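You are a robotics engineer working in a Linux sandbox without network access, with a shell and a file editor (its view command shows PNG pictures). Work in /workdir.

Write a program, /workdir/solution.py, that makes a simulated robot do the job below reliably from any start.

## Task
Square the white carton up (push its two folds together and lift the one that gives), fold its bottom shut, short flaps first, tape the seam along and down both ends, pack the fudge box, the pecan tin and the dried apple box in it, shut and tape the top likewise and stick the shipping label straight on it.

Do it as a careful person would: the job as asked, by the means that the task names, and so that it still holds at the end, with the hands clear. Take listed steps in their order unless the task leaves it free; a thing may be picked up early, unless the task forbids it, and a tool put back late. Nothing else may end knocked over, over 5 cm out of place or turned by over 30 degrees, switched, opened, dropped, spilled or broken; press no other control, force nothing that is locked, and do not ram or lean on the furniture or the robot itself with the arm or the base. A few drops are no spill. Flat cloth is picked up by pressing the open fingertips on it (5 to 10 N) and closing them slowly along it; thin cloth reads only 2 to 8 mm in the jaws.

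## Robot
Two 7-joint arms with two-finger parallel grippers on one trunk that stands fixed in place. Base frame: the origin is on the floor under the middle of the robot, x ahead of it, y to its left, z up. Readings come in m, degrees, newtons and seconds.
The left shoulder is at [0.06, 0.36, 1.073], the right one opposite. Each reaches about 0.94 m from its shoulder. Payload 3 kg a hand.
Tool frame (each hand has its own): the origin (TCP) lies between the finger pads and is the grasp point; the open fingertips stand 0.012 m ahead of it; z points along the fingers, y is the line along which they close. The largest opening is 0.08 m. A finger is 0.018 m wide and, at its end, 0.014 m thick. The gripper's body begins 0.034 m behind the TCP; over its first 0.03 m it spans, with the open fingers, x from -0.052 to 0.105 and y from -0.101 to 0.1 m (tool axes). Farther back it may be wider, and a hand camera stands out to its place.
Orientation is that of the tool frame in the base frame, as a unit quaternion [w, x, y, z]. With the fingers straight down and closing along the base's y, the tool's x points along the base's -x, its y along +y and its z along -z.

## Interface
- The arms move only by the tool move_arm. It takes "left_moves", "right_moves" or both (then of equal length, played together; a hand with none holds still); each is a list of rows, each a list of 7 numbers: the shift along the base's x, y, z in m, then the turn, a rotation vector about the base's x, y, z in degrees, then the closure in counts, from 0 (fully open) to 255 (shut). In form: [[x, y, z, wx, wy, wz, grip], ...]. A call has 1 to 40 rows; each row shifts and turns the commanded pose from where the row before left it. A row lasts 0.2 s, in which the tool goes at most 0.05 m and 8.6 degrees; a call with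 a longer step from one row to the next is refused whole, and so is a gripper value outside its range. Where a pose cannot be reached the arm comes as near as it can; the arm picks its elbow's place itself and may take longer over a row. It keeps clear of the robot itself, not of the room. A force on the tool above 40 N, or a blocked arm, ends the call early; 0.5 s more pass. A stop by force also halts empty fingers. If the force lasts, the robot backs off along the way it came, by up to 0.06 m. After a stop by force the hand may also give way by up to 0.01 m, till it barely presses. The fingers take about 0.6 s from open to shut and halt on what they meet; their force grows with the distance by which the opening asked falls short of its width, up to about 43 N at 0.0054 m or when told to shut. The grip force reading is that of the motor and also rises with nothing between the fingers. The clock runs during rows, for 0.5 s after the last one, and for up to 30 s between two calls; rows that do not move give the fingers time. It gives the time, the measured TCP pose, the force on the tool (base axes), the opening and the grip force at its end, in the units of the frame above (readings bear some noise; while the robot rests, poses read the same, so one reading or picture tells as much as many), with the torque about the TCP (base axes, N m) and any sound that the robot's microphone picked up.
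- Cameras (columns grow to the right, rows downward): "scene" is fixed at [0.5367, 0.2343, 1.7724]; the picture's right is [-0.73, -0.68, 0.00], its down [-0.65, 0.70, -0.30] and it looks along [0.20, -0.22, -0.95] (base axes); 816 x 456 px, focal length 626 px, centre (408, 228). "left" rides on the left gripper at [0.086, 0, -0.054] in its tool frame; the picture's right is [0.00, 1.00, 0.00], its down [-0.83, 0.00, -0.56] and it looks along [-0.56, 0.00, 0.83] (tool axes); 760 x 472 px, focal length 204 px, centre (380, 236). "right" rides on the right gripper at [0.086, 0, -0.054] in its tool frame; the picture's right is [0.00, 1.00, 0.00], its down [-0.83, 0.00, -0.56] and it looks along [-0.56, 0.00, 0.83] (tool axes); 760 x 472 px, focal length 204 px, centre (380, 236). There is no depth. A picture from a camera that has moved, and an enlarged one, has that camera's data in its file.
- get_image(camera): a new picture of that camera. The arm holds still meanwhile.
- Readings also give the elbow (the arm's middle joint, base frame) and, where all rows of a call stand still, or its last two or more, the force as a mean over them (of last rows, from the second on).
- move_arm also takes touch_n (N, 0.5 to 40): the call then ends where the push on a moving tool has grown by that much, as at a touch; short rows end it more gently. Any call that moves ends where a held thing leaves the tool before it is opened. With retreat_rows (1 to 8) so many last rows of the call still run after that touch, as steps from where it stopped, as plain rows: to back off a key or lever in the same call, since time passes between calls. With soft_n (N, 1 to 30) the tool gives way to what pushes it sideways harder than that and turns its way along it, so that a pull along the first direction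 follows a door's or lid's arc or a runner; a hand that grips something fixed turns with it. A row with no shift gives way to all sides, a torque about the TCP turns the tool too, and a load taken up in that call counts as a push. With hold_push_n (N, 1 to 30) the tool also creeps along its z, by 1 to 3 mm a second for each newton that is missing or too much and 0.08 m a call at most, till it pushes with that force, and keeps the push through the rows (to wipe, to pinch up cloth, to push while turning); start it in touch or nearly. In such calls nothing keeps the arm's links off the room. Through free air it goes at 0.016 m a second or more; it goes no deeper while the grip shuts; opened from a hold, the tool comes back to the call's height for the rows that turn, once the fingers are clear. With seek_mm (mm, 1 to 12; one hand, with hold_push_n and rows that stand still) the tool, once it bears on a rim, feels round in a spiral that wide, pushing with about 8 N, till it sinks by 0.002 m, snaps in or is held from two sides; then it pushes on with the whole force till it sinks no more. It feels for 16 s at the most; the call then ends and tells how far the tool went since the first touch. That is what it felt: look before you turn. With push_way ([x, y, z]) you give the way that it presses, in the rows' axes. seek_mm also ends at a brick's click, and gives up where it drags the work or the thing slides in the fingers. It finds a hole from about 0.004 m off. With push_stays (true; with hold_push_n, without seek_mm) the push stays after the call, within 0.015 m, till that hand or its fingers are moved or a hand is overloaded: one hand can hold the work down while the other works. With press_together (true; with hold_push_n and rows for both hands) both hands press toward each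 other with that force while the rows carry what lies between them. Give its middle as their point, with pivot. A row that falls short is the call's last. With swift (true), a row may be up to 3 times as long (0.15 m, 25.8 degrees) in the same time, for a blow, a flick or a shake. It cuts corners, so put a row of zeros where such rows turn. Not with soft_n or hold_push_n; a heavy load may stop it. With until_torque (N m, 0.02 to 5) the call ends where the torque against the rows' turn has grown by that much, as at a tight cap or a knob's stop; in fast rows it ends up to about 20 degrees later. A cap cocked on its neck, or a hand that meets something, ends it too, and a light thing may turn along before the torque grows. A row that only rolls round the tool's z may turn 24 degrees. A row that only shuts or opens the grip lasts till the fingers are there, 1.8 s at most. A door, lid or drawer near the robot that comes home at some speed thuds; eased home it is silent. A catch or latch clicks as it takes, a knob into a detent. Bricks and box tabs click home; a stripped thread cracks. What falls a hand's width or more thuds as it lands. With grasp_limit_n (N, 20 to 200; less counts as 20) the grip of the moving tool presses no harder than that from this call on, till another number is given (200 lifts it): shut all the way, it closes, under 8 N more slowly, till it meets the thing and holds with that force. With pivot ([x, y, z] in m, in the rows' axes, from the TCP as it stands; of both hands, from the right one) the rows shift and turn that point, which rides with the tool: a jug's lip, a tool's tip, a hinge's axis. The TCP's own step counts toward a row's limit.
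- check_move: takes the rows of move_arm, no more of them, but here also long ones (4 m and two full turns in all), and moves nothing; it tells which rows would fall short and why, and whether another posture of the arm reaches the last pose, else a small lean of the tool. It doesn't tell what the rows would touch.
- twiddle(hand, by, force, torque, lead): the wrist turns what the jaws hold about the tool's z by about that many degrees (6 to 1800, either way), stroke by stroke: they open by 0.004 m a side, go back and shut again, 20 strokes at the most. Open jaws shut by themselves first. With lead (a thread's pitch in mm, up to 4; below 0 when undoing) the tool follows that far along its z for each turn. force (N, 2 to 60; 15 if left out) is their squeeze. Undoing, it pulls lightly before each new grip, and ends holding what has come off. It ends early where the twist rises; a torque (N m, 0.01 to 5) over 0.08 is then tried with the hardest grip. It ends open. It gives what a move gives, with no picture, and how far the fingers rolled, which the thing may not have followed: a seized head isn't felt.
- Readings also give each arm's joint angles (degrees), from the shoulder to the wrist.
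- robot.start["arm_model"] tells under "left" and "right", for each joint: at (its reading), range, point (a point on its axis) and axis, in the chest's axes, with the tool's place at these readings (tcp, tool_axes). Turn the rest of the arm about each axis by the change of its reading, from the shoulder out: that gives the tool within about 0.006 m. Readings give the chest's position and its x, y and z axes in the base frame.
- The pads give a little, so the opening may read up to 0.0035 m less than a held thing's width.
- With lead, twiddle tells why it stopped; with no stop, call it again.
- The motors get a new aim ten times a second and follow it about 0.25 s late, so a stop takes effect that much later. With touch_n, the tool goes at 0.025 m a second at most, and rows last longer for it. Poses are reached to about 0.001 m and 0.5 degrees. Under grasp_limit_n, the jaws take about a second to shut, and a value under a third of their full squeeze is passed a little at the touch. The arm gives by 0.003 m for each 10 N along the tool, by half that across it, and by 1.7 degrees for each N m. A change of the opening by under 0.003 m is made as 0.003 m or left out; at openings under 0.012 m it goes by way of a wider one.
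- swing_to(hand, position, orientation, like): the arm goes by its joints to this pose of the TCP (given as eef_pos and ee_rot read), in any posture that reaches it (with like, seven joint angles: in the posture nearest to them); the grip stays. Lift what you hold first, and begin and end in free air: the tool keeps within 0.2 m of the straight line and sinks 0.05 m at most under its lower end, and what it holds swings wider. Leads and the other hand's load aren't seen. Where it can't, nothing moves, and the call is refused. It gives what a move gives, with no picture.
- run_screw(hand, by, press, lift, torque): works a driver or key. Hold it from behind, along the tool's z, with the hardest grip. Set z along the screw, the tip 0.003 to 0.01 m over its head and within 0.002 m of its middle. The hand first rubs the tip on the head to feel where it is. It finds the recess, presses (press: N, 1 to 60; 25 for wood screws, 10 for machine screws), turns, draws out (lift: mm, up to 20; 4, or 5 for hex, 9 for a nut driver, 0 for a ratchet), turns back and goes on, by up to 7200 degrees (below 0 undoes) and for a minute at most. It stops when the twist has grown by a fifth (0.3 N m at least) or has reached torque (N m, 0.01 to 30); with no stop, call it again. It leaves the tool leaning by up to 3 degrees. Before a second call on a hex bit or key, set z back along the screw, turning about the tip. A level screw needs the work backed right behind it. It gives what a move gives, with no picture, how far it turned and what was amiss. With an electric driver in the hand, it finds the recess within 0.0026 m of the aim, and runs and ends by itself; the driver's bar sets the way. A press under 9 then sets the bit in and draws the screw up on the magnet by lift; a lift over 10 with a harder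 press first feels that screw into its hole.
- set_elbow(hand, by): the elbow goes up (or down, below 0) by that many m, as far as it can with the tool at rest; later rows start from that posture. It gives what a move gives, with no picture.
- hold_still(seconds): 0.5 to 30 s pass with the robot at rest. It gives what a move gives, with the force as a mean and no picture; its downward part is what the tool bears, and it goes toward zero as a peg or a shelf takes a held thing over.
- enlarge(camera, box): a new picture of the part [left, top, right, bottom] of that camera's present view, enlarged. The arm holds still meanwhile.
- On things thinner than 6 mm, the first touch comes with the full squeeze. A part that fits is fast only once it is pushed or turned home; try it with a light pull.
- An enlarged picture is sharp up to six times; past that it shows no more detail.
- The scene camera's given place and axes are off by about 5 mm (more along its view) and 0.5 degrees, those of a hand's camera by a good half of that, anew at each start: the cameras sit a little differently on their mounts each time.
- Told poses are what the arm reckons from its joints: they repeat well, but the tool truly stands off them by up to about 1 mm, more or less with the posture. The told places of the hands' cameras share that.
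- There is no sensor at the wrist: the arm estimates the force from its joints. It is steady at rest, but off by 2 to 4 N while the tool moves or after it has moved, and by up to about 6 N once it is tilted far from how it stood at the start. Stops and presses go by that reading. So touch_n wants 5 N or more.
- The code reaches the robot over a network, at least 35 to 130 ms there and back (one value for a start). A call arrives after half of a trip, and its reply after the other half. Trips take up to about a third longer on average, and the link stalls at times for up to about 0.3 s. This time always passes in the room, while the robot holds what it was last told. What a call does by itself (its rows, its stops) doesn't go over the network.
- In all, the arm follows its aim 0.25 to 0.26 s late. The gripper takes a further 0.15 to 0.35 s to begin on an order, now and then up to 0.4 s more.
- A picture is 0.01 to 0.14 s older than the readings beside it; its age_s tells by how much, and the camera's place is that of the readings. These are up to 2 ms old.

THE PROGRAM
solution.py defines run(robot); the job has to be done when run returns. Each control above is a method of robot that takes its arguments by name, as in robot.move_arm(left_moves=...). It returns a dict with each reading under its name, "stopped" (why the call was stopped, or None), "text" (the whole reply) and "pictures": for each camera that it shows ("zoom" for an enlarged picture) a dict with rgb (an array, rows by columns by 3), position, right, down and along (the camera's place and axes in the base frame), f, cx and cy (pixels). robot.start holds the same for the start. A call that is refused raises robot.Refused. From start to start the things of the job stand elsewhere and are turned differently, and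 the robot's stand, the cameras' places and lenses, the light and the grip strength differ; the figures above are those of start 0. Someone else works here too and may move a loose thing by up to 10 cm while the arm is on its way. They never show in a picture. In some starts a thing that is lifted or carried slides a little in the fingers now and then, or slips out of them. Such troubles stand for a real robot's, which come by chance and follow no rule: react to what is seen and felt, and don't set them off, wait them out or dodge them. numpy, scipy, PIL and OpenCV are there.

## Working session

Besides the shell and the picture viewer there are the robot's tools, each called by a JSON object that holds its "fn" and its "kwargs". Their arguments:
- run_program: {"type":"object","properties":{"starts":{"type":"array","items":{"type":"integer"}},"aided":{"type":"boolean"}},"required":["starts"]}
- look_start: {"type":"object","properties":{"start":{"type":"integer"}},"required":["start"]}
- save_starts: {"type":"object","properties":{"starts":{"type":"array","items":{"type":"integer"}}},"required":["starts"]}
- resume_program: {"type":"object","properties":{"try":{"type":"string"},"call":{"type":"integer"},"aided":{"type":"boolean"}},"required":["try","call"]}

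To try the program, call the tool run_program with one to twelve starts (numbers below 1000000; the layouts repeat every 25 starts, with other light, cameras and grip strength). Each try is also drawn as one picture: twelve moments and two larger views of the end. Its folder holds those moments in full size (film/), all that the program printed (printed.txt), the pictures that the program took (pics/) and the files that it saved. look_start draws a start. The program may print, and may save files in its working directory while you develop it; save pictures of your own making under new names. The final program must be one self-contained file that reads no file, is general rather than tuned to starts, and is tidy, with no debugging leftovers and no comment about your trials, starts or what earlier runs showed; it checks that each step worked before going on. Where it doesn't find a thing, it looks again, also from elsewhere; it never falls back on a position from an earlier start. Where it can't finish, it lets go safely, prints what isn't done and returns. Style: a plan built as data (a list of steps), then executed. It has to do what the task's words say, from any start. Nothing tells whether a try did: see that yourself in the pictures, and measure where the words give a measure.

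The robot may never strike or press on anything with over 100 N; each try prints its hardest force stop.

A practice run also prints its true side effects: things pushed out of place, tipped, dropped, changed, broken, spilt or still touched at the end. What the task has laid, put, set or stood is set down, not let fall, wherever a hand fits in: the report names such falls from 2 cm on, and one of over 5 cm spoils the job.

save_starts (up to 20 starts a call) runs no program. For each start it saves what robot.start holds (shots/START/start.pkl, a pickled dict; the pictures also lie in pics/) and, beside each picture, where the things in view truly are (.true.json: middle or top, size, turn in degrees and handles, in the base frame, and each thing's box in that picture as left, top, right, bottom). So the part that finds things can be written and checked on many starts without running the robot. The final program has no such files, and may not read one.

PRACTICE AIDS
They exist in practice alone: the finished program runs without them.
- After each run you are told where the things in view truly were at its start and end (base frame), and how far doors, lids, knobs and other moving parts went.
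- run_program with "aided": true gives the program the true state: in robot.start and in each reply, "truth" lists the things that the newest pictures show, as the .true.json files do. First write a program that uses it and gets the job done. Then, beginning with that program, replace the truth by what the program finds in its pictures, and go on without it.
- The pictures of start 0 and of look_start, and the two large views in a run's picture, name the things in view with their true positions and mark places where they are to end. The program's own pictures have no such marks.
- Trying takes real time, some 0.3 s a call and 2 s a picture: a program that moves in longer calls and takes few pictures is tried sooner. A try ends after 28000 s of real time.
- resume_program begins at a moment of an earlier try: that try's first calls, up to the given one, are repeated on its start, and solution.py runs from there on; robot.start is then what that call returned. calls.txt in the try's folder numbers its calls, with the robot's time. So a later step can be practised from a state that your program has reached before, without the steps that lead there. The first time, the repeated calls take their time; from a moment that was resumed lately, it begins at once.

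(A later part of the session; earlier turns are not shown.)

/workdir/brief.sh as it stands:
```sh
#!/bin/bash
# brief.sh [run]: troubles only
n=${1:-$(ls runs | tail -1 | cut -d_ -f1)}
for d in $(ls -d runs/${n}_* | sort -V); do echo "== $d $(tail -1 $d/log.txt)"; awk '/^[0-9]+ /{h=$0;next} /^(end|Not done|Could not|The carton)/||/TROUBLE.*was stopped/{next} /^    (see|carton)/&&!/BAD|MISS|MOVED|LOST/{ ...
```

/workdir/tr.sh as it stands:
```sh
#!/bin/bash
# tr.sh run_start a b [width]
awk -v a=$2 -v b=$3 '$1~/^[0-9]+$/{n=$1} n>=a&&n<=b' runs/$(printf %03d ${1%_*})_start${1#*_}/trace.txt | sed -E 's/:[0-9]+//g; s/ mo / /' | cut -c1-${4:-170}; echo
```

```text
truly, at the start (base frame, m): fudge box middle [0.615, -0.163, 0.758], turned -93.0 degrees; white carton inside top [0.717, 0.188, 0.818], turned -97.0 degrees; pecan tin middle [0.81, -0.303, 0.771], turned -7.0 degrees; dried apple box middle [0.56, -0.269, 0.76], turned 176.0 degrees; shipping label middle [0.822, -0.202, 0.815], turned -97.0 degrees; white carton left bottom flap middle [0.681, 0.227, 0.748], turned to 0.0 degrees (shut 90.0, open 0.0); white carton front bottom flap middle [0.673, 0.193, 0.742], turned to 0.0 degrees (shut 90.0, open 0.0); white carton left wall middle [0.766, 0.217, 0.748], turned to 2.0 degrees (shut 90.0, open 0.0); white carton back bottom flap middle [0.656, 0.044, 0.751], turned to 0.0 degrees (shut 90.0, open 0.0); white carton left top flap middle [0.85, 0.208, 0.748], turned to 0.0 degrees (shut 90.0, open 0.0); white carton back wall middle [0.744, 0.034, 0.751], turned to 178.0 degrees (shut 90.0, open 0.0); white carton right bottom flap middle [0.656, 0.009, 0.744], turned to -0.0 degrees (shut 90.0, open 0.0); white carton front top flap middle [0.85, 0.172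, 0.742], turned to 0.0 degrees (shut 90.0, open 0.0); white carton right wall middle [0.74, -0.001, 0.744], turned to 2.0 degrees (shut 90.0, open 0.0); white carton back top flap middle [0.832, 0.023, 0.751], turned to 0.0 degrees (shut 90.0, open 0.0)
truly, at the end (base frame, m): white carton middle [0.763, 0.102, 0.792], turned -94.0 degrees; shipping label middle [0.658, 0.088, 0.845], turned -5.0 degrees; white carton right top flap middle [0.679, 0.031, 0.839], turned to 89.9 degrees (shut 90.0, open 0.0); white carton left top flap middle [0.693, 0.178, 0.839], turned to 89.9 degrees (shut 90.0, open 0.0); white carton right wall middle [0.678, -0.007, 0.792], turned to 87.4 degrees (shut 90.0, open 0.0); white carton left wall middle [0.694, 0.216, 0.792], turned to 87.4 degrees (shut 90.0, open 0.0); white carton back top flap middle [0.647, 0.104, 0.843], turned to 90.2 degrees (shut 90.0, open 0.0); blue tape gun middle [0.825, 0.491, 0.769], turned -11.0 degrees; white carton front top flap middle [0.725, 0.105, 0.843], turned to 90.2 degrees (shut 90.0, open 0.0); white carton back wall middle [0.609, 0.107, 0.792], turned to 92.6 degrees (shut 90.0, open 0.0); label feeder middle [0.848, -0.205, 0.777], turned -97.0 degrees; white carton back bottom flap middle [0.647, 0.104, 0.742], turned to 90.0 degrees (shut 90.0, open 0.0); white carton front bottom flap middle [0.725, 0.105, 0.742], turned to 90.0 degrees (shut 90.0, open 0.0)
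truly, parts that move: white carton left bottom flap turns from 90 (shut) to 0 (open) degrees: 0 at the start, 0 to 108.4 on the way, 89.7 at the end; white carton front bottom flap turns from 90 (shut) to 0 (open) degrees: 0 at the start, -3.8 to 90.3 on the way, 90 at the end; white carton left wall turns from 90 (shut) to 0 (open) degrees: 2 at the start, 2 to 93.2 on the way, 87.4 at the end; white carton back bottom flap turns from 90 (shut) to 0 (open) degrees: 0 at the start, -1.3 to 90.3 on the way, 90 at the end; white carton left top flap turns from 90 (shut) to 0 (open) degrees: 0 at the start, -124.2 to 101.5 on the way, 89.9 at the end; white carton back wall turns from 90 (shut) to 0 (open) degrees: 178 at the start, 86.8 to 178 on the way, 92.6 at the end; white carton right bottom flap turns from 90 (shut) to 0 (open) degrees: -0 at the start, -0 to 107.1 on the way, 89.7 at the end; white carton front top flap turns from 90 (shut) to 0 (open) degrees: 0 at the start, -36.2 to 90.3 on the way, 90.2 at the end

start 110: the program ran to its end; ended at 949 s after 496 calls; force stops 0; side effects: none; picture: runs/067_start110/film.png
truly, at the start (base frame, m): fudge box middle [0.633, -0.282, 0.758], turned 72.0 degrees; white carton inside top [0.684, 0.137, 0.818], turned -103.0 degrees; pecan tin middle [0.803, -0.396, 0.771], turned -93.0 degrees; dried apple box middle [0.589, -0.49, 0.76], turned 102.0 degrees; shipping label middle [0.771, -0.23, 0.815], turned -104.0 degrees; white carton left bottom flap middle [0.652, 0.18, 0.748], turned to 0.0 degrees (shut 90.0, open 0.0); white carton front bottom flap middle [0.641, 0.147, 0.742], turned to 0.0 degrees (shut 90.0, open 0.0); white carton left wall middle [0.735, 0.161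, 0.748], turned to 2.0 degrees (shut 90.0, open 0.0); white carton back bottom flap middle [0.608, 0.0, 0.751], turned to 0.0 degrees (shut 90.0, open 0.0); white carton right bottom flap middle [0.604, -0.035, 0.744], turned to -0.0 degrees (shut 90.0, open 0.0); label feeder middle [0.796, -0.236, 0.777], turned -104.0 degrees; white carton back wall middle [0.694, -0.019, 0.751], turned to 178.0 degrees (shut 90.0, open 0.0); white carton left top flap middle [0.818, 0.142, 0.748], turned to 0.0 degrees (shut 90.0, open 0.0); white carton front top flap middle [0.814, 0.107, 0.742], turned to 0.0 degrees (shut 90.0, open 0.0); white carton right wall middle [0.686, -0.054, 0.744], turned to 2.0 degrees (shut 90.0, open 0.0); white carton back top flap middle [0.781, -0.039, 0.751], turned to 0.0 degrees (shut 90.0, open 0.0)
truly, at the end (base frame, m): white carton middle [0.752, 0.132, 0.792], turned -86.0 degrees; shipping label middle [0.657, 0.103, 0.845], turned 4.0 degrees; white carton left top flap middle [0.672, 0.197, 0.839], turned to 89.9 degrees (shut 90.0, open 0.0); white carton right top flap middle [0.678, 0.05, 0.839], turned to 89.9 degrees (shut 90.0, open 0.0); white carton left wall middle [0.668, 0.235, 0.792], turned to 87.4 degrees (shut 90.0, open 0.0); white carton right wall middle [0.682, 0.012, 0.792], turned to 87.4 degrees (shut 90.0, open 0.0); white carton front top flap middle [0.713, 0.129, 0.843], turned to 90.2 degrees (shut 90.0, open 0.0); white carton back top flap middle [0.637, 0.118, 0.843], turned to 90.2 degrees (shut 90.0, open 0.0); label feeder middle [0.796, -0.236, 0.777], turned -104.0 degrees; white carton right bottom flap middle [0.678, 0.05, 0.745], turned to 89.7 degrees (shut 90.0, open 0.0); white carton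 back wall middle [0.599, 0.116, 0.792], turned to 92.6 degrees (shut 90.0, open 0.0); blue tape gun middle [0.908, 0.347, 0.769], turned -22.0 degrees; white carton front bottom flap middle [0.713, 0.129, 0.742], turned to 90.0 degrees (shut 90.0, open 0.0)
truly, parts that move: white carton left bottom flap turns from 90 (shut) to 0 (open) degrees: 0 at the start, 0 to 107.9 on the way, 89.7 at the end; white carton front bottom flap turns from 90 (shut) to 0 (open) degrees: 0 at the start, -3.2 to 90.3 on the way, 90 at the end; white carton left wall turns from 90 (shut) to 0 (open) degrees: 2 at the start, 2 to 94.3 on the way, 87.4 at the end; white carton back bottom flap turns from 90 (shut) to 0 (open) degrees: 0 at the start, -4.1 to 90.3 on the way, 90 at the end; white carton right bottom flap turns from 90 (shut) to 0 (open) degrees: -0 at the start, -0 to 106.1 on the way, 89.7 at the end; white carton back wall turns from 90 (shut) to 0 (open) degrees: 178 at the start, 85.7 to 178 on the way, 92.6 at the end; white carton left top flap turns from 90 (shut) to 0 (open) degrees: 0 at the start, -127.1 to 100.9 on the way, 89.9 at the end; white carton front top flap turns from 90 (shut) to 0 (open) degrees: 0 at the start, -36.3 to 90.3 on the way, 90.2 at the end

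start 111: the program ran to its end; ended at 862 s after 499 calls; force stops 0; side effects: none; picture: runs/067_start111/film.png
truly, at the start (base frame, m): fudge box middle [0.7, -0.147, 0.758], turned -40.0 degrees; white carton inside top [0.729, 0.366, 0.818], turned -104.0 degrees; pecan tin middle [0.871, 0.015, 0.771], turned -132.0 degrees; dried apple box middle [0.774, -0.266, 0.76], turned -175.0 degrees; shipping label middle [0.924, -0.132, 0.815], turned -98.0 degrees; white carton back bottom flap middle [0.65, 0.231, 0.751], turned to 0.0 degrees (shut 90.0, open 0.0); white carton front bottom flap middle [0.686, 0.377, 0.742], turned to 0.0 degrees (shut 90.0, open 0.0); white carton left bottom flap middle [0.698, 0.41, 0.748], turned to 0.0 degrees (shut 90.0, open 0.0); white carton right bottom flap middle [0.645, 0.196, 0.744], turned to -0.0 degrees (shut 90.0, open 0.0); white carton back wall middle [0.736, 0.21, 0.751], turned to 178.0 degrees (shut 90.0, open 0.0); white carton left wall middle [0.781, 0.389, 0.748], turned to 2.0 degrees (shut 90.0, open 0.0); white carton right wall middle [0.728, 0.175, 0.744], turned to 2.0 degrees (shut 90.0, open 0.0); white carton back top flap middle [0.823, 0.188, 0.751], turned to 0.0 degrees (shut 90.0, open 0.0); white carton front top flap middle [0.859, 0.334, 0.742], turned to 0.0 degrees (shut 90.0, open 0.0); white carton left top flap middle [0.863, 0.369, 0.748], turned to 0.0 degrees (shut 90.0, open 0.0); white carton right top flap middle [0.81, 0.155, 0.744], turned to -0.0 degrees (shut 90.0, open 0.0)
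truly, at the end (base frame, m): white carton middle [0.611, 0.041, 0.866], turned -89.0 degrees; fudge box middle [0.701, -0.409, 0.758], turned -40.0 degrees; white carton inside top [0.688, 0.042, 0.911], turned -89.0 degrees; pecan tin middle [0.659, -0.27, 0.771], turned -133.0 degrees; dried apple box middle [0.774, -0.266, 0.76], turned -175.0 degrees; shipping label middle [0.924, -0.132, 0.815], turned -98.0 degrees; white carton right bottom flap middle [0.691, -0.035, 0.913], turned to 89.9 degrees (shut 90.0, open 0.0); white carton right wall middle [0.69, -0.073, 0.866], turned to 87.4 degrees (shut 90.0, open 0.0); white carton left bottom flap middle [0.685, 0.113, 0.913], turned to 89.9 degrees (shut 90.0, open 0.0); white carton left wall middle [0.686, 0.151, 0.866], turned to 87.4 degrees (shut 90.0, open 0.0); white carton front bottom flap middle [0.649, 0.041, 0.917], turned to 90.2 degrees (shut 90.0, open 0.0); white carton back bottom flap middle [0.726, 0.036, 0.917], turned to 90.2 degrees (shut 90.0, open 0.0); white carton right top flap middle [0.689, -0.073, 0.782], turned to 0.1 degrees (shut 90.0, open 0.0); white carton left top flap middle [0.686, 0.151, 0.782], turned to -0.1 degrees (shut 90.0, open 0.0); white carton back wall middle [0.764, 0.037, 0.866], turned to 92.6 degrees (shut 90.0, open 0.0); white carton front top flap middle [0.611, 0.041, 0.778], turned to 1.0 degrees (shut 90.0, open 0.0)
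truly, parts that move: white carton back bottom flap turns from 90 (shut) to 0 (open) degrees: 0 at the start, -1.2 to 90.3 on the way, 90.2 at the end; white carton front bottom flap turns from 90 (shut) to 0 (open) degrees: 0 at the start, -4.5 to 90.3 on the way, 90.2 at the end; white carton left bottom flap turns from 90 (shut) to 0 (open) degrees: 0 at the start, 0 to 106.4 on the way, 89.9 at the end; white carton right bottom flap turns from 90 (shut) to 0 (open) degrees: -0 at the start, -0 to 107.1 on the way, 89.9 at the end; white carton back wall turns from 90 (shut) to 0 (open) degrees: 178 at the start, 86.8 to 178 on the way, 92.6 at the end; white carton left wall turns from 90 (shut) to 0 (open) degrees: 2 at the start, 2 to 93.2 on the way, 87.4 at the end; white carton right wall turns from 90 (shut) to 0 (open) degrees: 2 at the start, 2 to 93.2 on the way, 87.4 at the end; white carton back top flap turns from 90 (shut) to 0 (open) degrees: 0 at the start, -0.1 to 4.2 on the way, 0 at the end

start 115: the program ran to its end; ended at 1041 s after 513 calls; force stops 0; side effects: none; picture: runs/067_start115/film.png
truly, at the start (base frame, m): fudge box middle [0.62, -0.094, 0.758], turned 163.0 degrees; white carton inside top [0.601, 0.25, 0.818], turned -91.0 degrees; pecan tin middle [0.784, -0.069, 0.771], turned -39.0 degrees; dried apple box middle [0.604, -0.257, 0.76], turned 79.0 degrees; shipping label middle [0.754, -0.209, 0.815], turned -73.0 degrees; white carton left bottom flap middle [0.562, 0.286, 0.748], turned to 0.0 degrees (shut 90.0, open 0.0); white carton front bottom flap middle [0.557, 0.251, 0.742], turned to 0.0 degrees (shut 90.0, open 0.0); white carton left wall middle [0.647, 0.285, 0.748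], turned to 2.0 degrees (shut 90.0, open 0.0); white carton back bottom flap middle [0.555, 0.101, 0.751], turned to 0.0 degrees (shut 90.0, open 0.0); label feeder middle [0.778, -0.201, 0.777], turned -73.0 degrees; white carton left top flap middle [0.731, 0.284, 0.748], turned to 0.0 degrees (shut 90.0, open 0.0); white carton back wall middle [0.644, 0.1, 0.751], turned to 178.0 degrees (shut 90.0, open 0.0); white carton front top flap middle [0.735, 0.249, 0.742], turned to 0.0 degrees (shut 90.0, open 0.0); white carton right bottom flap middle [0.559, 0.066, 0.744], turned to -0.0 degrees (shut 90.0, open 0.0); white carton right wall middle [0.643, 0.065, 0.744], turned to 2.0 degrees (shut 90.0, open 0.0); white carton back top flap middle [0.733, 0.099, 0.751], turned to 0.0 degrees (shut 90.0, open 0.0)
truly, at the end (base frame, m): white carton middle [0.726, 0.156, 0.792], turned -95.0 degrees; shipping label middle [0.624, 0.145, 0.845], turned -5.0 degrees; white carton right top flap middle [0.642, 0.086, 0.839], turned to 89.9 degrees (shut 90.0, open 0.0); white carton left top flap middle [0.657, 0.232, 0.839], turned to 89.9 degrees (shut 90.0, open 0.0); white carton right wall middle [0.64, 0.048, 0.792], turned to 87.4 degrees (shut 90.0, open 0.0); white carton left wall middle [0.659, 0.271, 0.792], turned to 87.4 degrees (shut 90.0, open 0.0); blue tape gun middle [0.809, 0.464, 0.769], turned -14.0 degrees; white carton back top flap middle [0.611, 0.159, 0.843], turned to 90.2 degrees (shut 90.0, open 0.0); white carton front top flap middle [0.688, 0.159, 0.843], turned to 90.2 degrees (shut 90.0, open 0.0); white carton back wall middle [0.573, 0.162, 0.792], turned to 92.6 degrees (shut 90.0, open 0.0); label feeder middle [0.778, -0.201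, 0.777], turned -73.0 degrees; white carton back bottom flap middle [0.611, 0.159, 0.742], turned to 90.0 degrees (shut 90.0, open 0.0); white carton front bottom flap middle [0.688, 0.159, 0.742], turned to 90.0 degrees (shut 90.0, open 0.0)
truly, parts that move: white carton left bottom flap turns from 90 (shut) to 0 (open) degrees: 0 at the start, 0 to 108 on the way, 89.7 at the end; white carton front bottom flap turns from 90 (shut) to 0 (open) degrees: 0 at the start, -1.6 to 90.3 on the way, 90 at the end; white carton left wall turns from 90 (shut) to 0 (open) degrees: 2 at the start, 2 to 92.7 on the way, 87.4 at the end; white carton back bottom flap turns from 90 (shut) to 0 (open) degrees: 0 at the start, -1.6 to 90.3 on the way, 90 at the end; white carton left top flap turns from 90 (shut) to 0 (open) degrees: 0 at the start, -125.9 to 101.5 on the way, 89.9 at the end; white carton back wall turns from 90 (shut) to 0 (open) degrees: 178 at the start, 87.3 to 178 on the way, 92.6 at the end; white carton front top flap turns from 90 (shut) to 0 (open) degrees: 0 at the start, -36.4 to 90.3 on the way, 90.2 at the end; white carton right bottom flap turns from 90 (shut) to 0 (open) degrees: -0 at the start, -0 to 108.4 on the way, 89.7 at the end

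start 118: the program ran to its end; ended at 1029 s after 528 calls; force stops 0; side effects: none; picture: runs/067_start118/film.png
truly, at the start (base frame, m): fudge box middle [0.859, -0.114, 0.758], turned -53.0 degrees; white carton inside top [0.604, 0.412, 0.818], turned -82.0 degrees; pecan tin middle [0.763, 0.104, 0.771], turned -73.0 degrees; dried apple box middle [0.74, -0.175, 0.76], turned 114.0 degrees; shipping label middle [0.896, 0.067, 0.815], turned -78.0 degrees; white carton front bottom flap middle [0.56, 0.406, 0.742], turned to 0.0 degrees (shut 90.0, open 0.0); white carton back bottom flap middle [0.58, 0.257, 0.751], turned to 0.0 degrees (shut 90.0, open 0.0); white carton left bottom flap middle [0.559, 0.441, 0.748], turned to 0.0 degrees (shut 90.0, open 0.0); white carton right bottom flap middle [0.589, 0.223, 0.744], turned to -0.0 degrees (shut 90.0, open 0.0); white carton back wall middle [0.668, 0.269, 0.751], turned to 178.0 degrees (shut 90.0, open 0.0); white carton left wall middle [0.643, 0.453, 0.748], turned to 2.0 degrees (shut 90.0, open 0.0); white carton right wall middle [0.673, 0.234, 0.744], turned to 2.0 degrees (shut 90.0, open 0.0); white carton left top flap middle [0.728, 0.464, 0.748], turned to 0.0 degrees (shut 90.0, open 0.0); white carton front top flap middle [0.736, 0.43, 0.742], turned to 0.0 degrees (shut 90.0, open 0.0); white carton back top flap middle [0.756, 0.281, 0.751], turned to 0.0 degrees (shut 90.0, open 0.0); white carton right top flap middle [0.757, 0.246, 0.744], turned to -0.0 degrees (shut 90.0, open 0.0)
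truly, at the end (base frame, m): white carton middle [0.758, 0.212, 0.792], turned -86.0 degrees; shipping label middle [0.654, 0.181, 0.845], turned 4.0 degrees; white carton right top flap middle [0.685, 0.129, 0.839], turned to 89.8 degrees (shut 90.0, open 0.0); white carton left top flap middle [0.678, 0.277, 0.839], turned to 89.8 degrees (shut 90.0, open 0.0); white carton right wall middle [0.69, 0.091, 0.792], turned to 87.4 degrees (shut 90.0, open 0.0); white carton left wall middle [0.674, 0.315, 0.792], turned to 87.4 degrees (shut 90.0, open 0.0); white carton back top flap middle [0.644, 0.197, 0.843], turned to 90.2 degrees (shut 90.0, open 0.0); white carton front top flap middle [0.72, 0.209, 0.843], turned to 90.1 degrees (shut 90.0, open 0.0); blue tape gun middle [0.658, 0.667, 0.769], turned 11.0 degrees; white carton back wall middle [0.606, 0.194, 0.792], turned to 92.6 degrees (shut 90.0, open 0.0); white carton back bottom flap middle [0.644, 0.197, 0.742], turned to 90.0 degrees (shut 90.0, open 0.0); white carton front bottom flap middle [0.72, 0.209, 0.742], turned to 90.0 degrees (shut 90.0, open 0.0); leaflet middle [1.049, 0.485, 0.873], turned -83.0 degrees; label feeder middle [0.921, 0.072, 0.777], turned -78.0 degrees
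truly, parts that move: white carton front bottom flap turns from 90 (shut) to 0 (open) degrees: 0 at the start, -3.6 to 90.3 on the way, 90 at the end; white carton back bottom flap turns from 90 (shut) to 0 (open) degrees: 0 at the start, -1.3 to 90.3 on the way, 90 at the end; white carton left bottom flap turns from 90 (shut) to 0 (open) degrees: 0 at the start, 0 to 109.9 on the way, 89.7 at the end; white carton right bottom flap turns from 90 (shut) to 0 (open) degrees: -0 at the start, -0 to 106.1 on the way, 89.7 at the end; white carton back wall turns from 90 (shut) to 0 (open) degrees: 178 at the start, 86.2 to 178 on the way, 92.6 at the end; white carton left wall turns from 90 (shut) to 0 (open) degrees: 2 at the start, 2 to 93.8 on the way, 87.4 at the end; white carton right wall turns from 90 (shut) to 0 (open) degrees: 2 at the start, 2 to 93.8 on the way, 87.4 at the end; white carton left top flap turns from 90 (shut) to 0 (open) degrees: 0 at the start, -124.6 to 98.3 on the way, 89.8 at the end

start 119: the program ran to its end; ended at 1037 s after 536 calls; force stops 0; side effects: none; picture: runs/067_start119/film.png
truly, at the start (base frame, m): white carton middle [0.64, 0.311, 0.742], turned -82.0 degrees; fudge box middle [0.652, -0.141, 0.758], turned 3.0 degrees; white carton inside top [0.596, 0.305, 0.818], turned -82.0 degrees; pecan tin middle [0.723, -0.012, 0.771], turned -122.0 degrees; dried apple box middle [0.774, -0.154, 0.76], turned 91.0 degrees; shipping label middle [0.871, -0.069, 0.815], turned -74.0 degrees; white carton left bottom flap middle [0.551, 0.334, 0.748], turned to 0.0 degrees (shut 90.0, open 0.0); white carton front bottom flap middle [0.552, 0.299, 0.742], turned to 0.0 degrees (shut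 90.0, open 0.0); white carton left wall middle [0.635, 0.346, 0.748], turned to 2.0 degrees (shut 90.0, open 0.0); white carton back bottom flap middle [0.572, 0.15, 0.751], turned to 0.0 degrees (shut 90.0, open 0.0); white carton back wall middle [0.66, 0.163, 0.751], turned to 178.0 degrees (shut 90.0, open 0.0); white carton right bottom flap middle [0.581, 0.116, 0.744], turned to -0.0 degrees (shut 90.0, open 0.0); white carton left top flap middle [0.719, 0.357, 0.748], turned to 0.0 degrees (shut 90.0, open 0.0); white carton front top flap middle [0.728, 0.323, 0.742], turned to 0.0 degrees (shut 90.0, open 0.0); white carton right wall middle [0.665, 0.128, 0.744], turned to 2.0 degrees (shut 90.0, open 0.0); white carton back top flap middle [0.748, 0.175, 0.751], turned to 0.0 degrees (shut 90.0, open 0.0)
truly, at the end (base frame, m): white carton middle [0.743, 0.109, 0.792], turned -93.0 degrees; shipping label middle [0.635, 0.091, 0.845], turned -3.0 degrees; white carton right top flap middle [0.661, 0.037, 0.839], turned to 89.9 degrees (shut 90.0, open 0.0); white carton right wall middle [0.66, -0.001, 0.792], turned to 87.4 degrees (shut 90.0, open 0.0); white carton left top flap middle [0.672, 0.184, 0.839], turned to 89.9 degrees (shut 90.0, open 0.0); white carton left wall middle [0.673, 0.222, 0.792], turned to 87.4 degrees (shut 90.0, open 0.0); white carton back top flap middle [0.628, 0.109, 0.843], turned to 90.2 degrees (shut 90.0, open 0.0); white carton front top flap middle [0.705, 0.111, 0.843], turned to 90.2 degrees (shut 90.0, open 0.0); white carton back wall middle [0.59, 0.112, 0.792], turned to 92.6 degrees (shut 90.0, open 0.0); white carton back bottom flap middle [0.628, 0.109, 0.742], turned to 90.0 degrees (shut 90.0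, open 0.0); leaflet middle [1.038, 0.334, 0.873], turned -99.0 degrees; white carton front bottom flap middle [0.705, 0.111, 0.742], turned to 90.0 degrees (shut 90.0, open 0.0); label feeder middle [0.896, -0.062, 0.777], turned -74.0 degrees; blue tape gun middle [0.732, 0.695, 0.769], turned 14.0 degrees
truly, parts that move: white carton left bottom flap turns from 90 (shut) to 0 (open) degrees: 0 at the start, 0 to 109.5 on the way, 89.7 at the end; white carton front bottom flap turns from 90 (shut) to 0 (open) degrees: 0 at the start, -4 to 90.3 on the way, 90 at the end; white carton left wall turns from 90 (shut) to 0 (open) degrees: 2 at the start, 2 to 93.6 on the way, 87.4 at the end; white carton back bottom flap turns from 90 (shut) to 0 (open) degrees: 0 at the start, -1.2 to 90.3 on the way, 90 at the end; white carton back wall turns from 90 (shut) to 0 (open) degrees: 178 at the start, 86.4 to 178 on the way, 92.6 at the end; white carton right bottom flap turns from 90 (shut) to 0 (open) degrees: -0 at the start, -0 to 107 on the way, 89.7 at the end; white carton left top flap turns from 90 (shut) to 0 (open) degrees: 0 at the start, -125.9 to 101.6 on the way, 89.9 at the end; white carton front top flap turns from 90 (shut) to 0 (open) degrees: 0 at the start, -36.1 to 90.3 on the way, 90.2 at the end

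start 121: the program ran to its end; ended at 1350 s after 742 calls; force stops 0; side effects: none; picture: runs/067_start121/film.png
truly, at the start (base frame, m): fudge box middle [0.665, -0.154, 0.758], turned -131.0 degrees; white carton inside top [0.655, 0.284, 0.818], turned -88.0 degrees; pecan tin middle [0.559, -0.082, 0.771], turned 67.0 degrees; dried apple box middle [0.768, -0.215, 0.76], turned -170.0 degrees; shipping label middle [0.815, -0.086, 0.815], turned -88.0 degrees; white carton left bottom flap middle [0.613, 0.318, 0.748], turned to 0.0 degrees (shut 90.0, open 0.0); white carton front bottom flap middle [0.61, 0.283, 0.742], turned to 0.0 degrees (shut 90.0, open 0.0); label feeder middle [0.841, -0.085, 0.777], turned -88.0 degrees; white carton back bottom flap middle [0.615, 0.133, 0.751], turned to 0.0 degrees (shut 90.0, open 0.0); white carton right bottom flap middle [0.62, 0.098, 0.744], turned to -0.0 degrees (shut 90.0, open 0.0); white carton left wall middle [0.698, 0.321, 0.748], turned to 2.0 degrees (shut 90.0, open 0.0); white carton right wall middle [0.705, 0.1, 0.744], turned to 2.0 degrees (shut 90.0, open 0.0); white carton back wall middle [0.704, 0.136, 0.751], turned to 178.0 degrees (shut 90.0, open 0.0); white carton back top flap middle [0.792, 0.138, 0.751], turned to 0.0 degrees (shut 90.0, open 0.0)
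truly, at the end (base frame, m): white carton middle [0.731, 0.124, 0.792], turned -97.0 degrees; shipping label middle [0.624, 0.119, 0.845], turned -8.0 degrees; white carton left top flap middle [0.666, 0.203, 0.839], turned to 89.9 degrees (shut 90.0, open 0.0); white carton right top flap middle [0.644, 0.058, 0.839], turned to 89.9 degrees (shut 90.0, open 0.0); white carton left wall middle [0.669, 0.242, 0.792], turned to 87.4 degrees (shut 90.0, open 0.0); white carton right wall middle [0.641, 0.02, 0.792], turned to 87.4 degrees (shut 90.0, open 0.0); white carton front top flap middle [0.693, 0.129, 0.843], turned to 90.2 degrees (shut 90.0, open 0.0); white carton back top flap middle [0.616, 0.132, 0.843], turned to 90.2 degrees (shut 90.0, open 0.0); white carton back wall middle [0.578, 0.137, 0.792], turned to 92.6 degrees (shut 90.0, open 0.0); blue tape gun middle [0.717, 0.603, 0.769], turned -3.0 degrees; label feeder middle [0.841, -0.085, 0.777], turned -88.0 degrees; white carton front bottom flap middle [0.693, 0.129, 0.742], turned to 90.0 degrees (shut 90.0, open 0.0); white carton back bottom flap middle [0.616, 0.132, 0.742], turned to 90.0 degrees (shut 90.0, open 0.0); leaflet middle [1.035, 0.221, 0.873], turned -88.0 degrees
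truly, parts that move: white carton left bottom flap turns from 90 (shut) to 0 (open) degrees: 0 at the start, 0 to 108.9 on the way, 89.7 at the end; white carton front bottom flap turns from 90 (shut) to 0 (open) degrees: 0 at the start, -3.6 to 90.3 on the way, 90 at the end; white carton back bottom flap turns from 90 (shut) to 0 (open) degrees: 0 at the start, -2.9 to 90.3 on the way, 90 at the end; white carton right bottom flap turns from 90 (shut) to 0 (open) degrees: -0 at the start, -0 to 107.1 on the way, 89.7 at the end; white carton left wall turns from 90 (shut) to 0 (open) degrees: 2 at the start, 2 to 93.7 on the way, 87.4 at the end; white carton right wall turns from 90 (shut) to 0 (open) degrees: 2 at the start, 2 to 93.7 on the way, 87.4 at the end; white carton back wall turns from 90 (shut) to 0 (open) degrees: 178 at the start, 86.3 to 178 on the way, 92.6 at the end; white carton back top flap turns from 90 (shut) to 0 (open) degrees: 0 at the start, -16.8 to 90.3 on the way, 90.2 at the end

start 122: the program ran to its end; ended at 920 s after 481 calls; force stops 0; side effects: none; picture: runs/067_start122/film.png
truly, at the start (base frame, m): fudge box middle [0.623, -0.069, 0.758], turned 161.0 degrees; white carton inside top [0.637, 0.293, 0.818], turned -74.0 degrees; pecan tin middle [0.63, -0.171, 0.771], turned 110.0 degrees; dried apple box middle [0.793, -0.2, 0.76], turned 81.0 degrees; shipping label middle [0.79, -0.022, 0.815], turned -91.0 degrees; white carton left bottom flap middle [0.589, 0.315, 0.748], turned to 0.0 degrees (shut 90.0, open 0.0); white carton front bottom flap middle [0.595, 0.281, 0.742], turned to 0.0 degrees (shut 90.0, open 0.0); label feeder middle [0.816, -0.022, 0.777], turned -91.0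 degrees; white carton back bottom flap middle [0.637, 0.137, 0.751], turned to 0.0 degrees (shut 90.0, open 0.0); white carton right bottom flap middle [0.65, 0.104, 0.744], turned to -0.0 degrees (shut 90.0, open 0.0); white carton left wall middle [0.671, 0.339, 0.748], turned to 2.0 degrees (shut 90.0, open 0.0); white carton back wall middle [0.722, 0.161, 0.751], turned to 178.0 degrees (shut 90.0, open 0.0); white carton right wall middle [0.732, 0.127, 0.744], turned to 2.0 degrees (shut 90.0, open 0.0); white carton left top flap middle [0.752, 0.363, 0.748], turned to 0.0 degrees (shut 90.0, open 0.0)
truly, at the end (base frame, m): white carton middle [0.71, 0.189, 0.792], turned -93.0 degrees; shipping label middle [0.606, 0.179, 0.845], turned -2.0 degrees; white carton right top flap middle [0.629, 0.116, 0.839], turned to 89.9 degrees (shut 90.0, open 0.0); white carton left top flap middle [0.638, 0.263, 0.839], turned to 89.9 degrees (shut 90.0, open 0.0); white carton left wall middle [0.638, 0.301, 0.792], turned to 87.4 degrees (shut 90.0, open 0.0); white carton right wall middle [0.629, 0.078, 0.792], turned to 87.4 degrees (shut 90.0, open 0.0); white carton back top flap middle [0.595, 0.188, 0.843], turned to 90.2 degrees (shut 90.0, open 0.0); white carton front top flap middle [0.672, 0.191, 0.843], turned to 90.2 degrees (shut 90.0, open 0.0); blue tape gun middle [0.732, 0.645, 0.769], turned -14.0 degrees; white carton back wall middle [0.557, 0.19, 0.792], turned to 92.6 degrees (shut 90.0, open 0.0); label feeder middle [0.816, -0.022, 0.777], turned -91.0 degrees; leaflet middle [1.026, 0.315, 0.873], turned -74.0 degrees
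truly, parts that move: white carton left bottom flap turns from 90 (shut) to 0 (open) degrees: 0 at the start, 0 to 107.6 on the way, 89.7 at the end; white carton front bottom flap turns from 90 (shut) to 0 (open) degrees: 0 at the start, -3.9 to 90.3 on the way, 90 at the end; white carton back bottom flap turns from 90 (shut) to 0 (open) degrees: 0 at the start, -2.3 to 90.3 on the way, 90 at the end; white carton right bottom flap turns from 90 (shut) to 0 (open) degrees: -0 at the start, -0 to 106 on the way, 89.7 at the end; white carton left wall turns from 90 (shut) to 0 (open) degrees: 2 at the start, 2 to 93.8 on the way, 87.4 at the end; white carton back wall turns from 90 (shut) to 0 (open) degrees: 178 at the start, 86.2 to 178 on the way, 92.6 at the end; white carton right wall turns from 90 (shut) to 0 (open) degrees: 2 at the start, 2 to 93.8 on the way, 87.4 at the end; white carton left top flap turns from 90 (shut) to 0 (open) degrees: 0 at the start, -125.8 to 101 on the way, 89.9 at the end

start 123: the program ran to its end; ended at 1033 s after 562 calls; force stops 0; side effects: none; picture: runs/067_start123/film.png
truly, at the start (base frame, m): fudge box middle [0.533, -0.323, 0.758], turned -120.0 degrees; white carton inside top [0.664, 0.105, 0.818], turned -106.0 degrees; pecan tin middle [0.549, -0.19, 0.771], turned 29.0 degrees; dried apple box middle [0.662, -0.412, 0.76], turned 108.0 degrees; shipping label middle [0.694, -0.249, 0.815], turned -103.0 degrees; label feeder middle [0.72, -0.255, 0.777], turned -103.0 degrees; white carton front bottom flap middle [0.622, 0.117, 0.742], turned to 0.0 degrees (shut 90.0, open 0.0); white carton back bottom flap middle [0.581, -0.027, 0.751], turned to 0.0 degrees (shut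 90.0, open 0.0); white carton left bottom flap middle [0.635, 0.15, 0.748], turned to 0.0 degrees (shut 90.0, open 0.0); white carton right bottom flap middle [0.575, -0.062, 0.744], turned to -0.0 degrees (shut 90.0, open 0.0); white carton right wall middle [0.656, -0.085, 0.744], turned to 2.0 degrees (shut 90.0, open 0.0); white carton left wall middle [0.717, 0.127, 0.748], turned to 2.0 degrees (shut 90.0, open 0.0); white carton back wall middle [0.666, -0.051, 0.751], turned to 178.0 degrees (shut 90.0, open 0.0); white carton back top flap middle [0.752, -0.076, 0.751], turned to 0.0 degrees (shut 90.0, open 0.0); white carton left top flap middle [0.798, 0.103, 0.748], turned to 0.0 degrees (shut 90.0, open 0.0); white carton front top flap middle [0.793, 0.069, 0.742], turned to 0.0 degrees (shut 90.0, open 0.0)
truly, at the end (base frame, m): white carton middle [0.798, 0.108, 0.792], turned -87.0 degrees; shipping label middle [0.696, 0.081, 0.845], turned 2.0 degrees; white carton left top flap middle [0.719, 0.175, 0.839], turned to 89.9 degrees (shut 90.0, open 0.0); white carton right top flap middle [0.724, 0.027, 0.839], turned to 89.9 degrees (shut 90.0, open 0.0); white carton left wall middle [0.716, 0.213, 0.792], turned to 87.4 degrees (shut 90.0, open 0.0); label feeder middle [0.72, -0.256, 0.777], turned -104.0 degrees; white carton right wall middle [0.727, -0.011, 0.792], turned to 87.4 degrees (shut 90.0, open 0.0); blue tape gun middle [0.818, 0.327, 0.769], turned -17.0 degrees; white carton front top flap middle [0.76, 0.106, 0.843], turned to 90.2 degrees (shut 90.0, open 0.0); white carton back top flap middle [0.683, 0.096, 0.843], turned to 90.2 degrees (shut 90.0, open 0.0); white carton back wall middle [0.645, 0.094, 0.792], turned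 to 92.6 degrees (shut 90.0, open 0.0); white carton front bottom flap middle [0.76, 0.106, 0.742], turned to 90.0 degrees (shut 90.0, open 0.0); leaflet middle [1.043, -0.164, 0.873], turned -117.0 degrees
truly, parts that move: white carton front bottom flap turns from 90 (shut) to 0 (open) degrees: 0 at the start, -3.4 to 90.3 on the way, 90 at the end; white carton back bottom flap turns from 90 (shut) to 0 (open) degrees: 0 at the start, -1.3 to 90.3 on the way, 90 at the end; white carton left bottom flap turns from 90 (shut) to 0 (open) degrees: 0 at the start, 0 to 107.5 on the way, 89.7 at the end; white carton right bottom flap turns from 90 (shut) to 0 (open) degrees: -0 at the start, -0 to 105.3 on the way, 89.7 at the end; white carton right wall turns from 90 (shut) to 0 (open) degrees: 2 at the start, 2 to 87.6 on the way, 87.4 at the end; white carton left wall turns from 90 (shut) to 0 (open) degrees: 2 at the start, 2 to 95.5 on the way, 87.4 at the end; white carton back wall turns from 90 (shut) to 0 (open) degrees: 178 at the start, 84.5 to 178 on the way, 92.6 at the end; white carton back top flap turns from 90 (shut) to 0 (open) degrees: 0 at the start, -17.1 to 90.3 on the way, 90.2 at the end
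```

```bash
cd /workdir && cp -r src dev/src_067 && W=170 ./brief.sh 067
```

```text
== runs/067_start100 end @581 1140s
4 fold the bottom's short flaps @58 119s
    carton 70 [0.679 0.133 6.397] [87 -1 -2 92 92]  err [-2 1 1 -1 -1 -32 0 -2] [0.45 0.01 0.07] BAD
23 put the tape gun back @495 962s
    see 497 tape gun [7 5 -138] BAD  LOST? c[0.754 0.53  0.769] size[0.307 0.125 0.058]
    see 501 tape gun [6 4 -139] BAD  LOST? c[0.754 0.53  0.769] size[0.307 0.125 0.058]
   TROUBLE 503 Trouble('the tape gun does not stay in its place')
23 put the tape gun back @512 1001s
    see 514 tape gun [-20 3 2] BAD  LOST? c[0.754 0.53  0.769] size[0.307 0.125 0.058]
    see 516 tape gun [-1 4 2]   MOVED [17 -12] -2
    see 518 tape gun [-18 3 1] BAD  LOST? c[0.754 0.53  0.769] size[0.307 0.125 0.058]
    see 520 tape gun [-4 -1 -0]   MOVED [15 -11] -1
   TROUBLE 520 Trouble('the tape gun does not stay in its place')
23 put the tape gun back @529 1030s
    see 531 tape gun [5 4 -139] BAD  LOST? c[0.754 0.53  0.769] size[0.307 0.125 0.058]
    see 535 tape gun [7 5 -138] BAD  LOST? c[0.754 0.53  0.769] size[0.307 0.125 0.058]
   TROUBLE 537 Trouble('the tape gun does not stay in its place')
23 put the tape gun back @546 1069s
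    see 548 tape gun [6 4 -138] BAD  LOST? c[0.754 0.53  0.769] size[0.307 0.125 0.058]
    see 553 tape gun [7 4 -139] BAD  LOST? c[0.754 0.53  0.769] size[0.307 0.125 0.058]
   TROUBLE 555 Trouble('the tape gun does not stay in its place')
== runs/067_start101 end @459 886s
== runs/067_start102 end @532 1063s
15 pack the dried apple box @309 619s
    see 311 dried apple box [1 1 0]   MOVED [7 28] -30
   TROUBLE 311 Trouble("the dried apple box can't be reached")
== runs/067_start104 end @555 1050s
6 tape one half of the bottom @80 153s
   ! 97 184s sw travel:1187<carry:1396 |l p[727 443 304] w0.0 F[-2 2 1] q[-13 13 6 116 70 25 -17] stopped (left hand): the held thing left the tool; the commanded pose is
    see 114 tape gun [2 2 1]  [0. 0. 0. 0.] MOVED [-30 -25] 169 LOST? c[0.857 0.465 0.769] size[0.307 0.125 0.058]
14 pack the pecan tin @305 583s
   ! 313 599s mo travel:1187<carry:1396 |r p[812 -297 199] w35.0 F[-1 -0 -1] q[-18 56 44 65 -48 77 -64] stopped in row 4 (right hand): the held thing left the tool; the c
    see 329 pecan tin [5 -5 0]  [0. 0. 0. 0.] MOVED [-10 -22] 0 LOST? c[ 0.802 -0.321  0.771] size[0.056 0.056 0.062]
== runs/067_start110 end @496 949s
== runs/067_start111 end @499 862s
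6 tape one half of the bottom @122 245s
   TROUBLE 177 Trouble('the tape has not stuck')
6 tape one half of the bottom @184 348s
   TROUBLE 238 Trouble('the tape has not stuck')
6 tape one half of the bottom @245 448s
   TROUBLE 300 Trouble('the tape has not stuck')
6 tape one half of the bottom @307 549s
   TROUBLE 363 Trouble('the tape has not stuck')
6 tape one half of the bottom @370 650s
   TROUBLE 433 Trouble('the tape has not stuck')
6 tape one half of the bottom @440 764s
   TROUBLE 494 Trouble('the tape has not stuck')
== runs/067_start115 end @512 1040s
4 fold the bottom's short flaps @78 169s
    carton 90 [ 0.657  0.172 -2.045] [87 -1 -1 92 92]  err [-1 0 0 -0 0 -31 -2 -2] [0.49 0.02 0.08] BAD
15 pack the dried apple box @297 612s
   refused 311 swing_to right [-28 4 45 131 83 55 52] it found no way there; nothing moved
== runs/067_start118 end @528 1029s
== runs/067_start119 end @536 1037s
13 pack the fudge box @283 549s
    see 289 fudge box [-1 0 -1]   MOVED [-65 -24] 1
== runs/067_start121 end @742 1350s
8 tape the other half of the bottom @202 387s
   TROUBLE 242 Trouble('the tape has not stuck')
18 tape one half of the top @424 787s
   TROUBLE 469 Trouble('the tape has not stuck')
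20 tape the other half of the top @545 996s
   TROUBLE 604 Trouble('the tape has not stuck')
20 tape the other half of the top @611 1100s
   TROUBLE 653 Trouble('the tape has not stuck')
== runs/067_start122 end @481 920s
== runs/067_start123 end @562 1033s
13 pack the fudge box @249 481s
    see 256 fudge box [1 -2 1]   MOVED [57 70] -0
   TROUBLE 256 Trouble("the fudge box can't be reached")
20 tape the other half of the top @434 808s
   ! 436 813s mo slide:1465<centre:1482 |l p[750 245 84] w59.9 F[3 -5 -3] q[-30 64 33 83 55 67 46] |r p[765 -26 84] w59.9 F[-0 -2 -1] q[-2 71 25 64 66 65 52] stopped in r
20 tape the other half of the top @446 823s
   ! 448 828s mo slide:1465<centre:1482 |l p[749 244 82] w59.9 F[3 -5 -3] q[-30 65 32 82 54 68 46] |r p[763 -29 84] w59.9 F[1 -2 -1] q[-3 70 26 66 65 64 51] stopped in ro
20 tape the other half of the top @458 838s
   ! 462 848s mo slide:1469<centre:1482 |l p[715 231 85] w59.9 F[4 -5 -4] q[-33 59 35 94 59 61 41] |r p[732 -24 84] w59.9 F[0 -2 0] q[-6 66 27 75 66 63 47] stopped in row
   ! 468 855s mo let_go:1242 |r p[732 -35 88] w80.1 F[-1 -2 -1] q[-7 65 27 76 66 63 47] stopped in row 3 (right hand): the arm was blocked; the commanded pose is now the 
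07:30:54
```

```bash
cd /workdir && cat pic.py | head -30; ls runs/067_start111/pics | head -5; python3 pic.py 4 230,60,530,330 67_111:177 67_111:494 67_121:242 67_121:469 && echo done; ./tr.sh 67_111 140 177 200
```

```text
import sys,pickle,zlib,glob,cv2,numpy as np
# pic.py cols box|- run_start:call[:i] ...
cols=int(sys.argv[1]);box=None if sys.argv[2]=='-' else list(map(int,sys.argv[2].split(',')));ims=[]
for a in sys.argv[3:]:
    r,n,*i=a.split(':');r,s=r.split('_')
    raw=pickle.loads(zlib.decompress(open(glob.glob(f'runs/{int(r):03d}_start{s}/see_{int(n):03d}_*')[0],'rb').read()))[2]
    for k in (map(int,i[0]) if i else range(len(raw))):
        im=cv2.imdecode(raw[k][0]['rgb'],1)[...,::-1]
        if box: im=im[box[1]:box[3],box[0]:box[2]]
        f=min(1500/cols/im.shape[1],3);im=cv2.resize(im,None,fx=f,fy=f,interpolation=cv2.INTER_CUBIC);cv2.putText(im,a,(3,14),0,.5,(0,255,255));ims.append(im)
ims+=[ims[0]*0]*(-len(ims)%cols)
cv2.imwrite('v/a.png',np.vstack([np.hstack(ims[i:i+cols]) for i in range(0,len(ims),cols)]))
000_left.json
000_left.png
000_right.json
000_right.png
000_scene.json
done
140 280s roll_tape<tape_half |l p[684 141 388] w22.1 F[1 1 -4] q[102 44 -87 118 129 21 -47] |r p[703 -38 192] w30.4 F[-0 -1 24] q[-12 43 36 96 46 45 68] 
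141 281s feel<roll_tape |l p[684 142 383] w22.1 F[1 1 -4] q[102 45 -87 118 130 21 -48] |r p[703 -38 192] w30.4 F[-0 -1 24] q[-12 43 36 96 46 45 68] 
142 282s feel<roll_tape |l p[684 142 381] w22.1 F[-1 2 -4] q[102 45 -87 118 130 22 -48] |r p[703 -38 192] w30.4 F[-0 -1 24] q[-12 43 36 96 46 45 68] 
143 283s feel<roll_tape |l p[684 142 379] w22.1 F[1 1 -4] q[101 45 -87 118 130 22 -48] |r p[703 -38 192] w30.4 F[-0 -1 24] q[-12 43 36 96 46 45 68] 
144 284s feel<roll_tape |l p[684 142 377] w22.1 F[1 1 -3] q[101 45 -87 118 131 22 -48] |r p[703 -38 192] w30.4 F[-0 -1 24] q[-12 43 36 96 46 45 68] 
145 286s feel<roll_tape |l p[684 142 375] w22.1 F[0 2 -3] q[101 46 -87 118 131 22 -48] |r p[703 -38 192] w30.4 F[-0 -1 24] q[-12 43 36 96 46 45 68] 
146 287s feel<roll_tape |l p[684 142 374] w22.1 F[0 1 -1] q[101 46 -87 119 132 22 -48] |r p[703 -38 192] w30.4 F[-0 -1 24] q[-12 43 36 96 46 45 68] 
147 288s feel<roll_tape |l p[684 142 372] w22.1 F[-0 2 4] q[101 46 -87 119 133 23 -49] |r p[703 -38 192] w30.4 F[-0 -1 24] q[-12 43 36 96 46 45 68] 
148 294s roll_tape<tape_half |l p[673 291 346] w22.1 F[0 2 0] q[95 38 -95 133 139 44 -60] |r p[703 -38 192] w30.4 F[-0 -1 24] q[-12 43 36 96 46 45 68] 
149 297s roll_tape<tape_half |r p[705 -80 163] w70.3 F[1 -1 2] q[-14 44 35 98 47 45 64] 
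150 302s roll_tape<tape_half |l p[677 350 296] w22.1 F[-0 2 -4] q[76 30 -84 136 140 62 -62] 
151 303s feel<roll_tape |l p[677 350 291] w22.1 F[1 1 -3] q[75 30 -83 136 140 62 -63] 
152 305s feel<roll_tape |l p[677 348 291] w22.1 F[0 3 -3] q[75 30 -83 136 141 62 -63] 
153 306s feel<roll_tape |l p[678 346 291] w22.1 F[0 4 -2] q[76 30 -83 136 141 62 -63] 
154 307s feel<roll_tape |l p[678 345 291] w22.1 F[0 4 -4] q[76 31 -83 136 141 61 -63] 
155 308s feel<roll_tape |l p[678 343 291] w22.4 F[0 4 -3] q[76 31 -83 136 141 61 -63] 
156 309s feel<roll_tape |l p[678 341 291] w22.8 F[0 4 -3] q[76 31 -83 136 141 61 -63] 
157 310s feel<roll_tape |l p[678 339 291] w22.8 F[0 4 -3] q[76 31 -83 136 141 61 -63] 
158 312s feel<roll_tape |l p[678 337 291] w23.4 F[1 4 -4] q[77 31 -83 136 142 60 -63] 
159 313s feel<roll_tape |l p[678 336 292] w23.4 F[0 5 -5] q[77 31 -83 136 142 60 -63] 
160 314s feel<roll_tape |l p[678 333 291] w23.8 F[0 6 -5] q[77 31 -83 136 142 60 -63] 
161 315s feel<roll_tape |l p[678 331 291] w24.4 F[0 5 -5] q[78 30 -83 136 142 60 -63] 
162 316s feel<roll_tape |l p[678 330 291] w24.4 F[1 6 -5] q[78 31 -83 135 142 59 -63] 
163 318s feel<roll_tape |l p[678 327 291] w25.1 F[1 6 -5] q[78 30 -83 135 143 59 -64] 
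164 319s feel<roll_tape |l p[679 325 291] w25.4 F[0 6 -4] q[78 31 -82 135 143 59 -64] 
165 320s feel<roll_tape |l p[678 323 291] w25.7 F[-0 5 -4] q[79 31 -82 135 143 59 -64] 
166 322s roll_tape<tape_half |l p[678 322 249] w26.1 F[-1 4 -2] q[72 34 -75 136 148 63 -66] |r p[705 -81 135] w70.3 F[0 -4 2] q[-14 46 34 97 48 44 62] 
167 326s roll_tape<tape_half |l p[681 225 332] w26.1 F[0 8 4] q[97 45 -87 125 134 28 -66] |r p[706 -83 150] w70.3 F[0 -6 2] q[-14 45 34 98 47 44 63] 
168 328s roll_tape<tape_half |l p[676 285 330] w22.4 F[-2 2 -3] q[94 42 -91 130 132 35 -70] |r p[707 -102 150] w70.3 F[-0 -0 2] q[-16 44 34 98 47 46 62] 
169 329s roll_tape<tape_half |l p[673 349 334] w22.4 F[-0 -0 -4] q[90 36 -94 132 129 43 -71] |r p[707 -107 236] w70.3 F[0 -1 2] q[-19 36 36 100 46 51 68] 
170 334s travel<carry |l p[806 620 55] w22.1 F[0 -0 -4] q[12 73 -52 74 93 56 93] 
171 335s set_down<tape_half |l p[807 619 38] w22.1 F[-1 -0 -0] q[11 74 -50 73 95 54 91] 
172 336s set_down<tape_half |l p[807 619 37] w60.1 F[-1 0 0] q[11 74 -51 72 94 54 92] 
173 338s set_down<tape_half |l p[806 619 145] w60.1 F[-1 -0 -0] q[15 64 -56 78 88 60 96] 
174 341s travel<go_home |l p[739 299 301] w79.9 F[-1 4 -2] q[21 41 -44 86 84 102 54] |r p[620 -198 300] w79.9 F[-0 -0 2] q[-38 15 40 120 63 67 55] 
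175 344s sw go_home<observe |l p[740 300 300] w79.9 F[0 4 -0] q[-42 41 43 89 40 72 68] 
##     carton 177 [0.694 0.043 4.104] [87 90 90 90 90]  err [1 -2 -0 0 -0 -3 0 0] [0.79 0.01 0.  ] 
##    TROUBLE 177 Trouble('the tape has not stuck')
## Could not tape one half of the bottom: the tape has not stuck.
```

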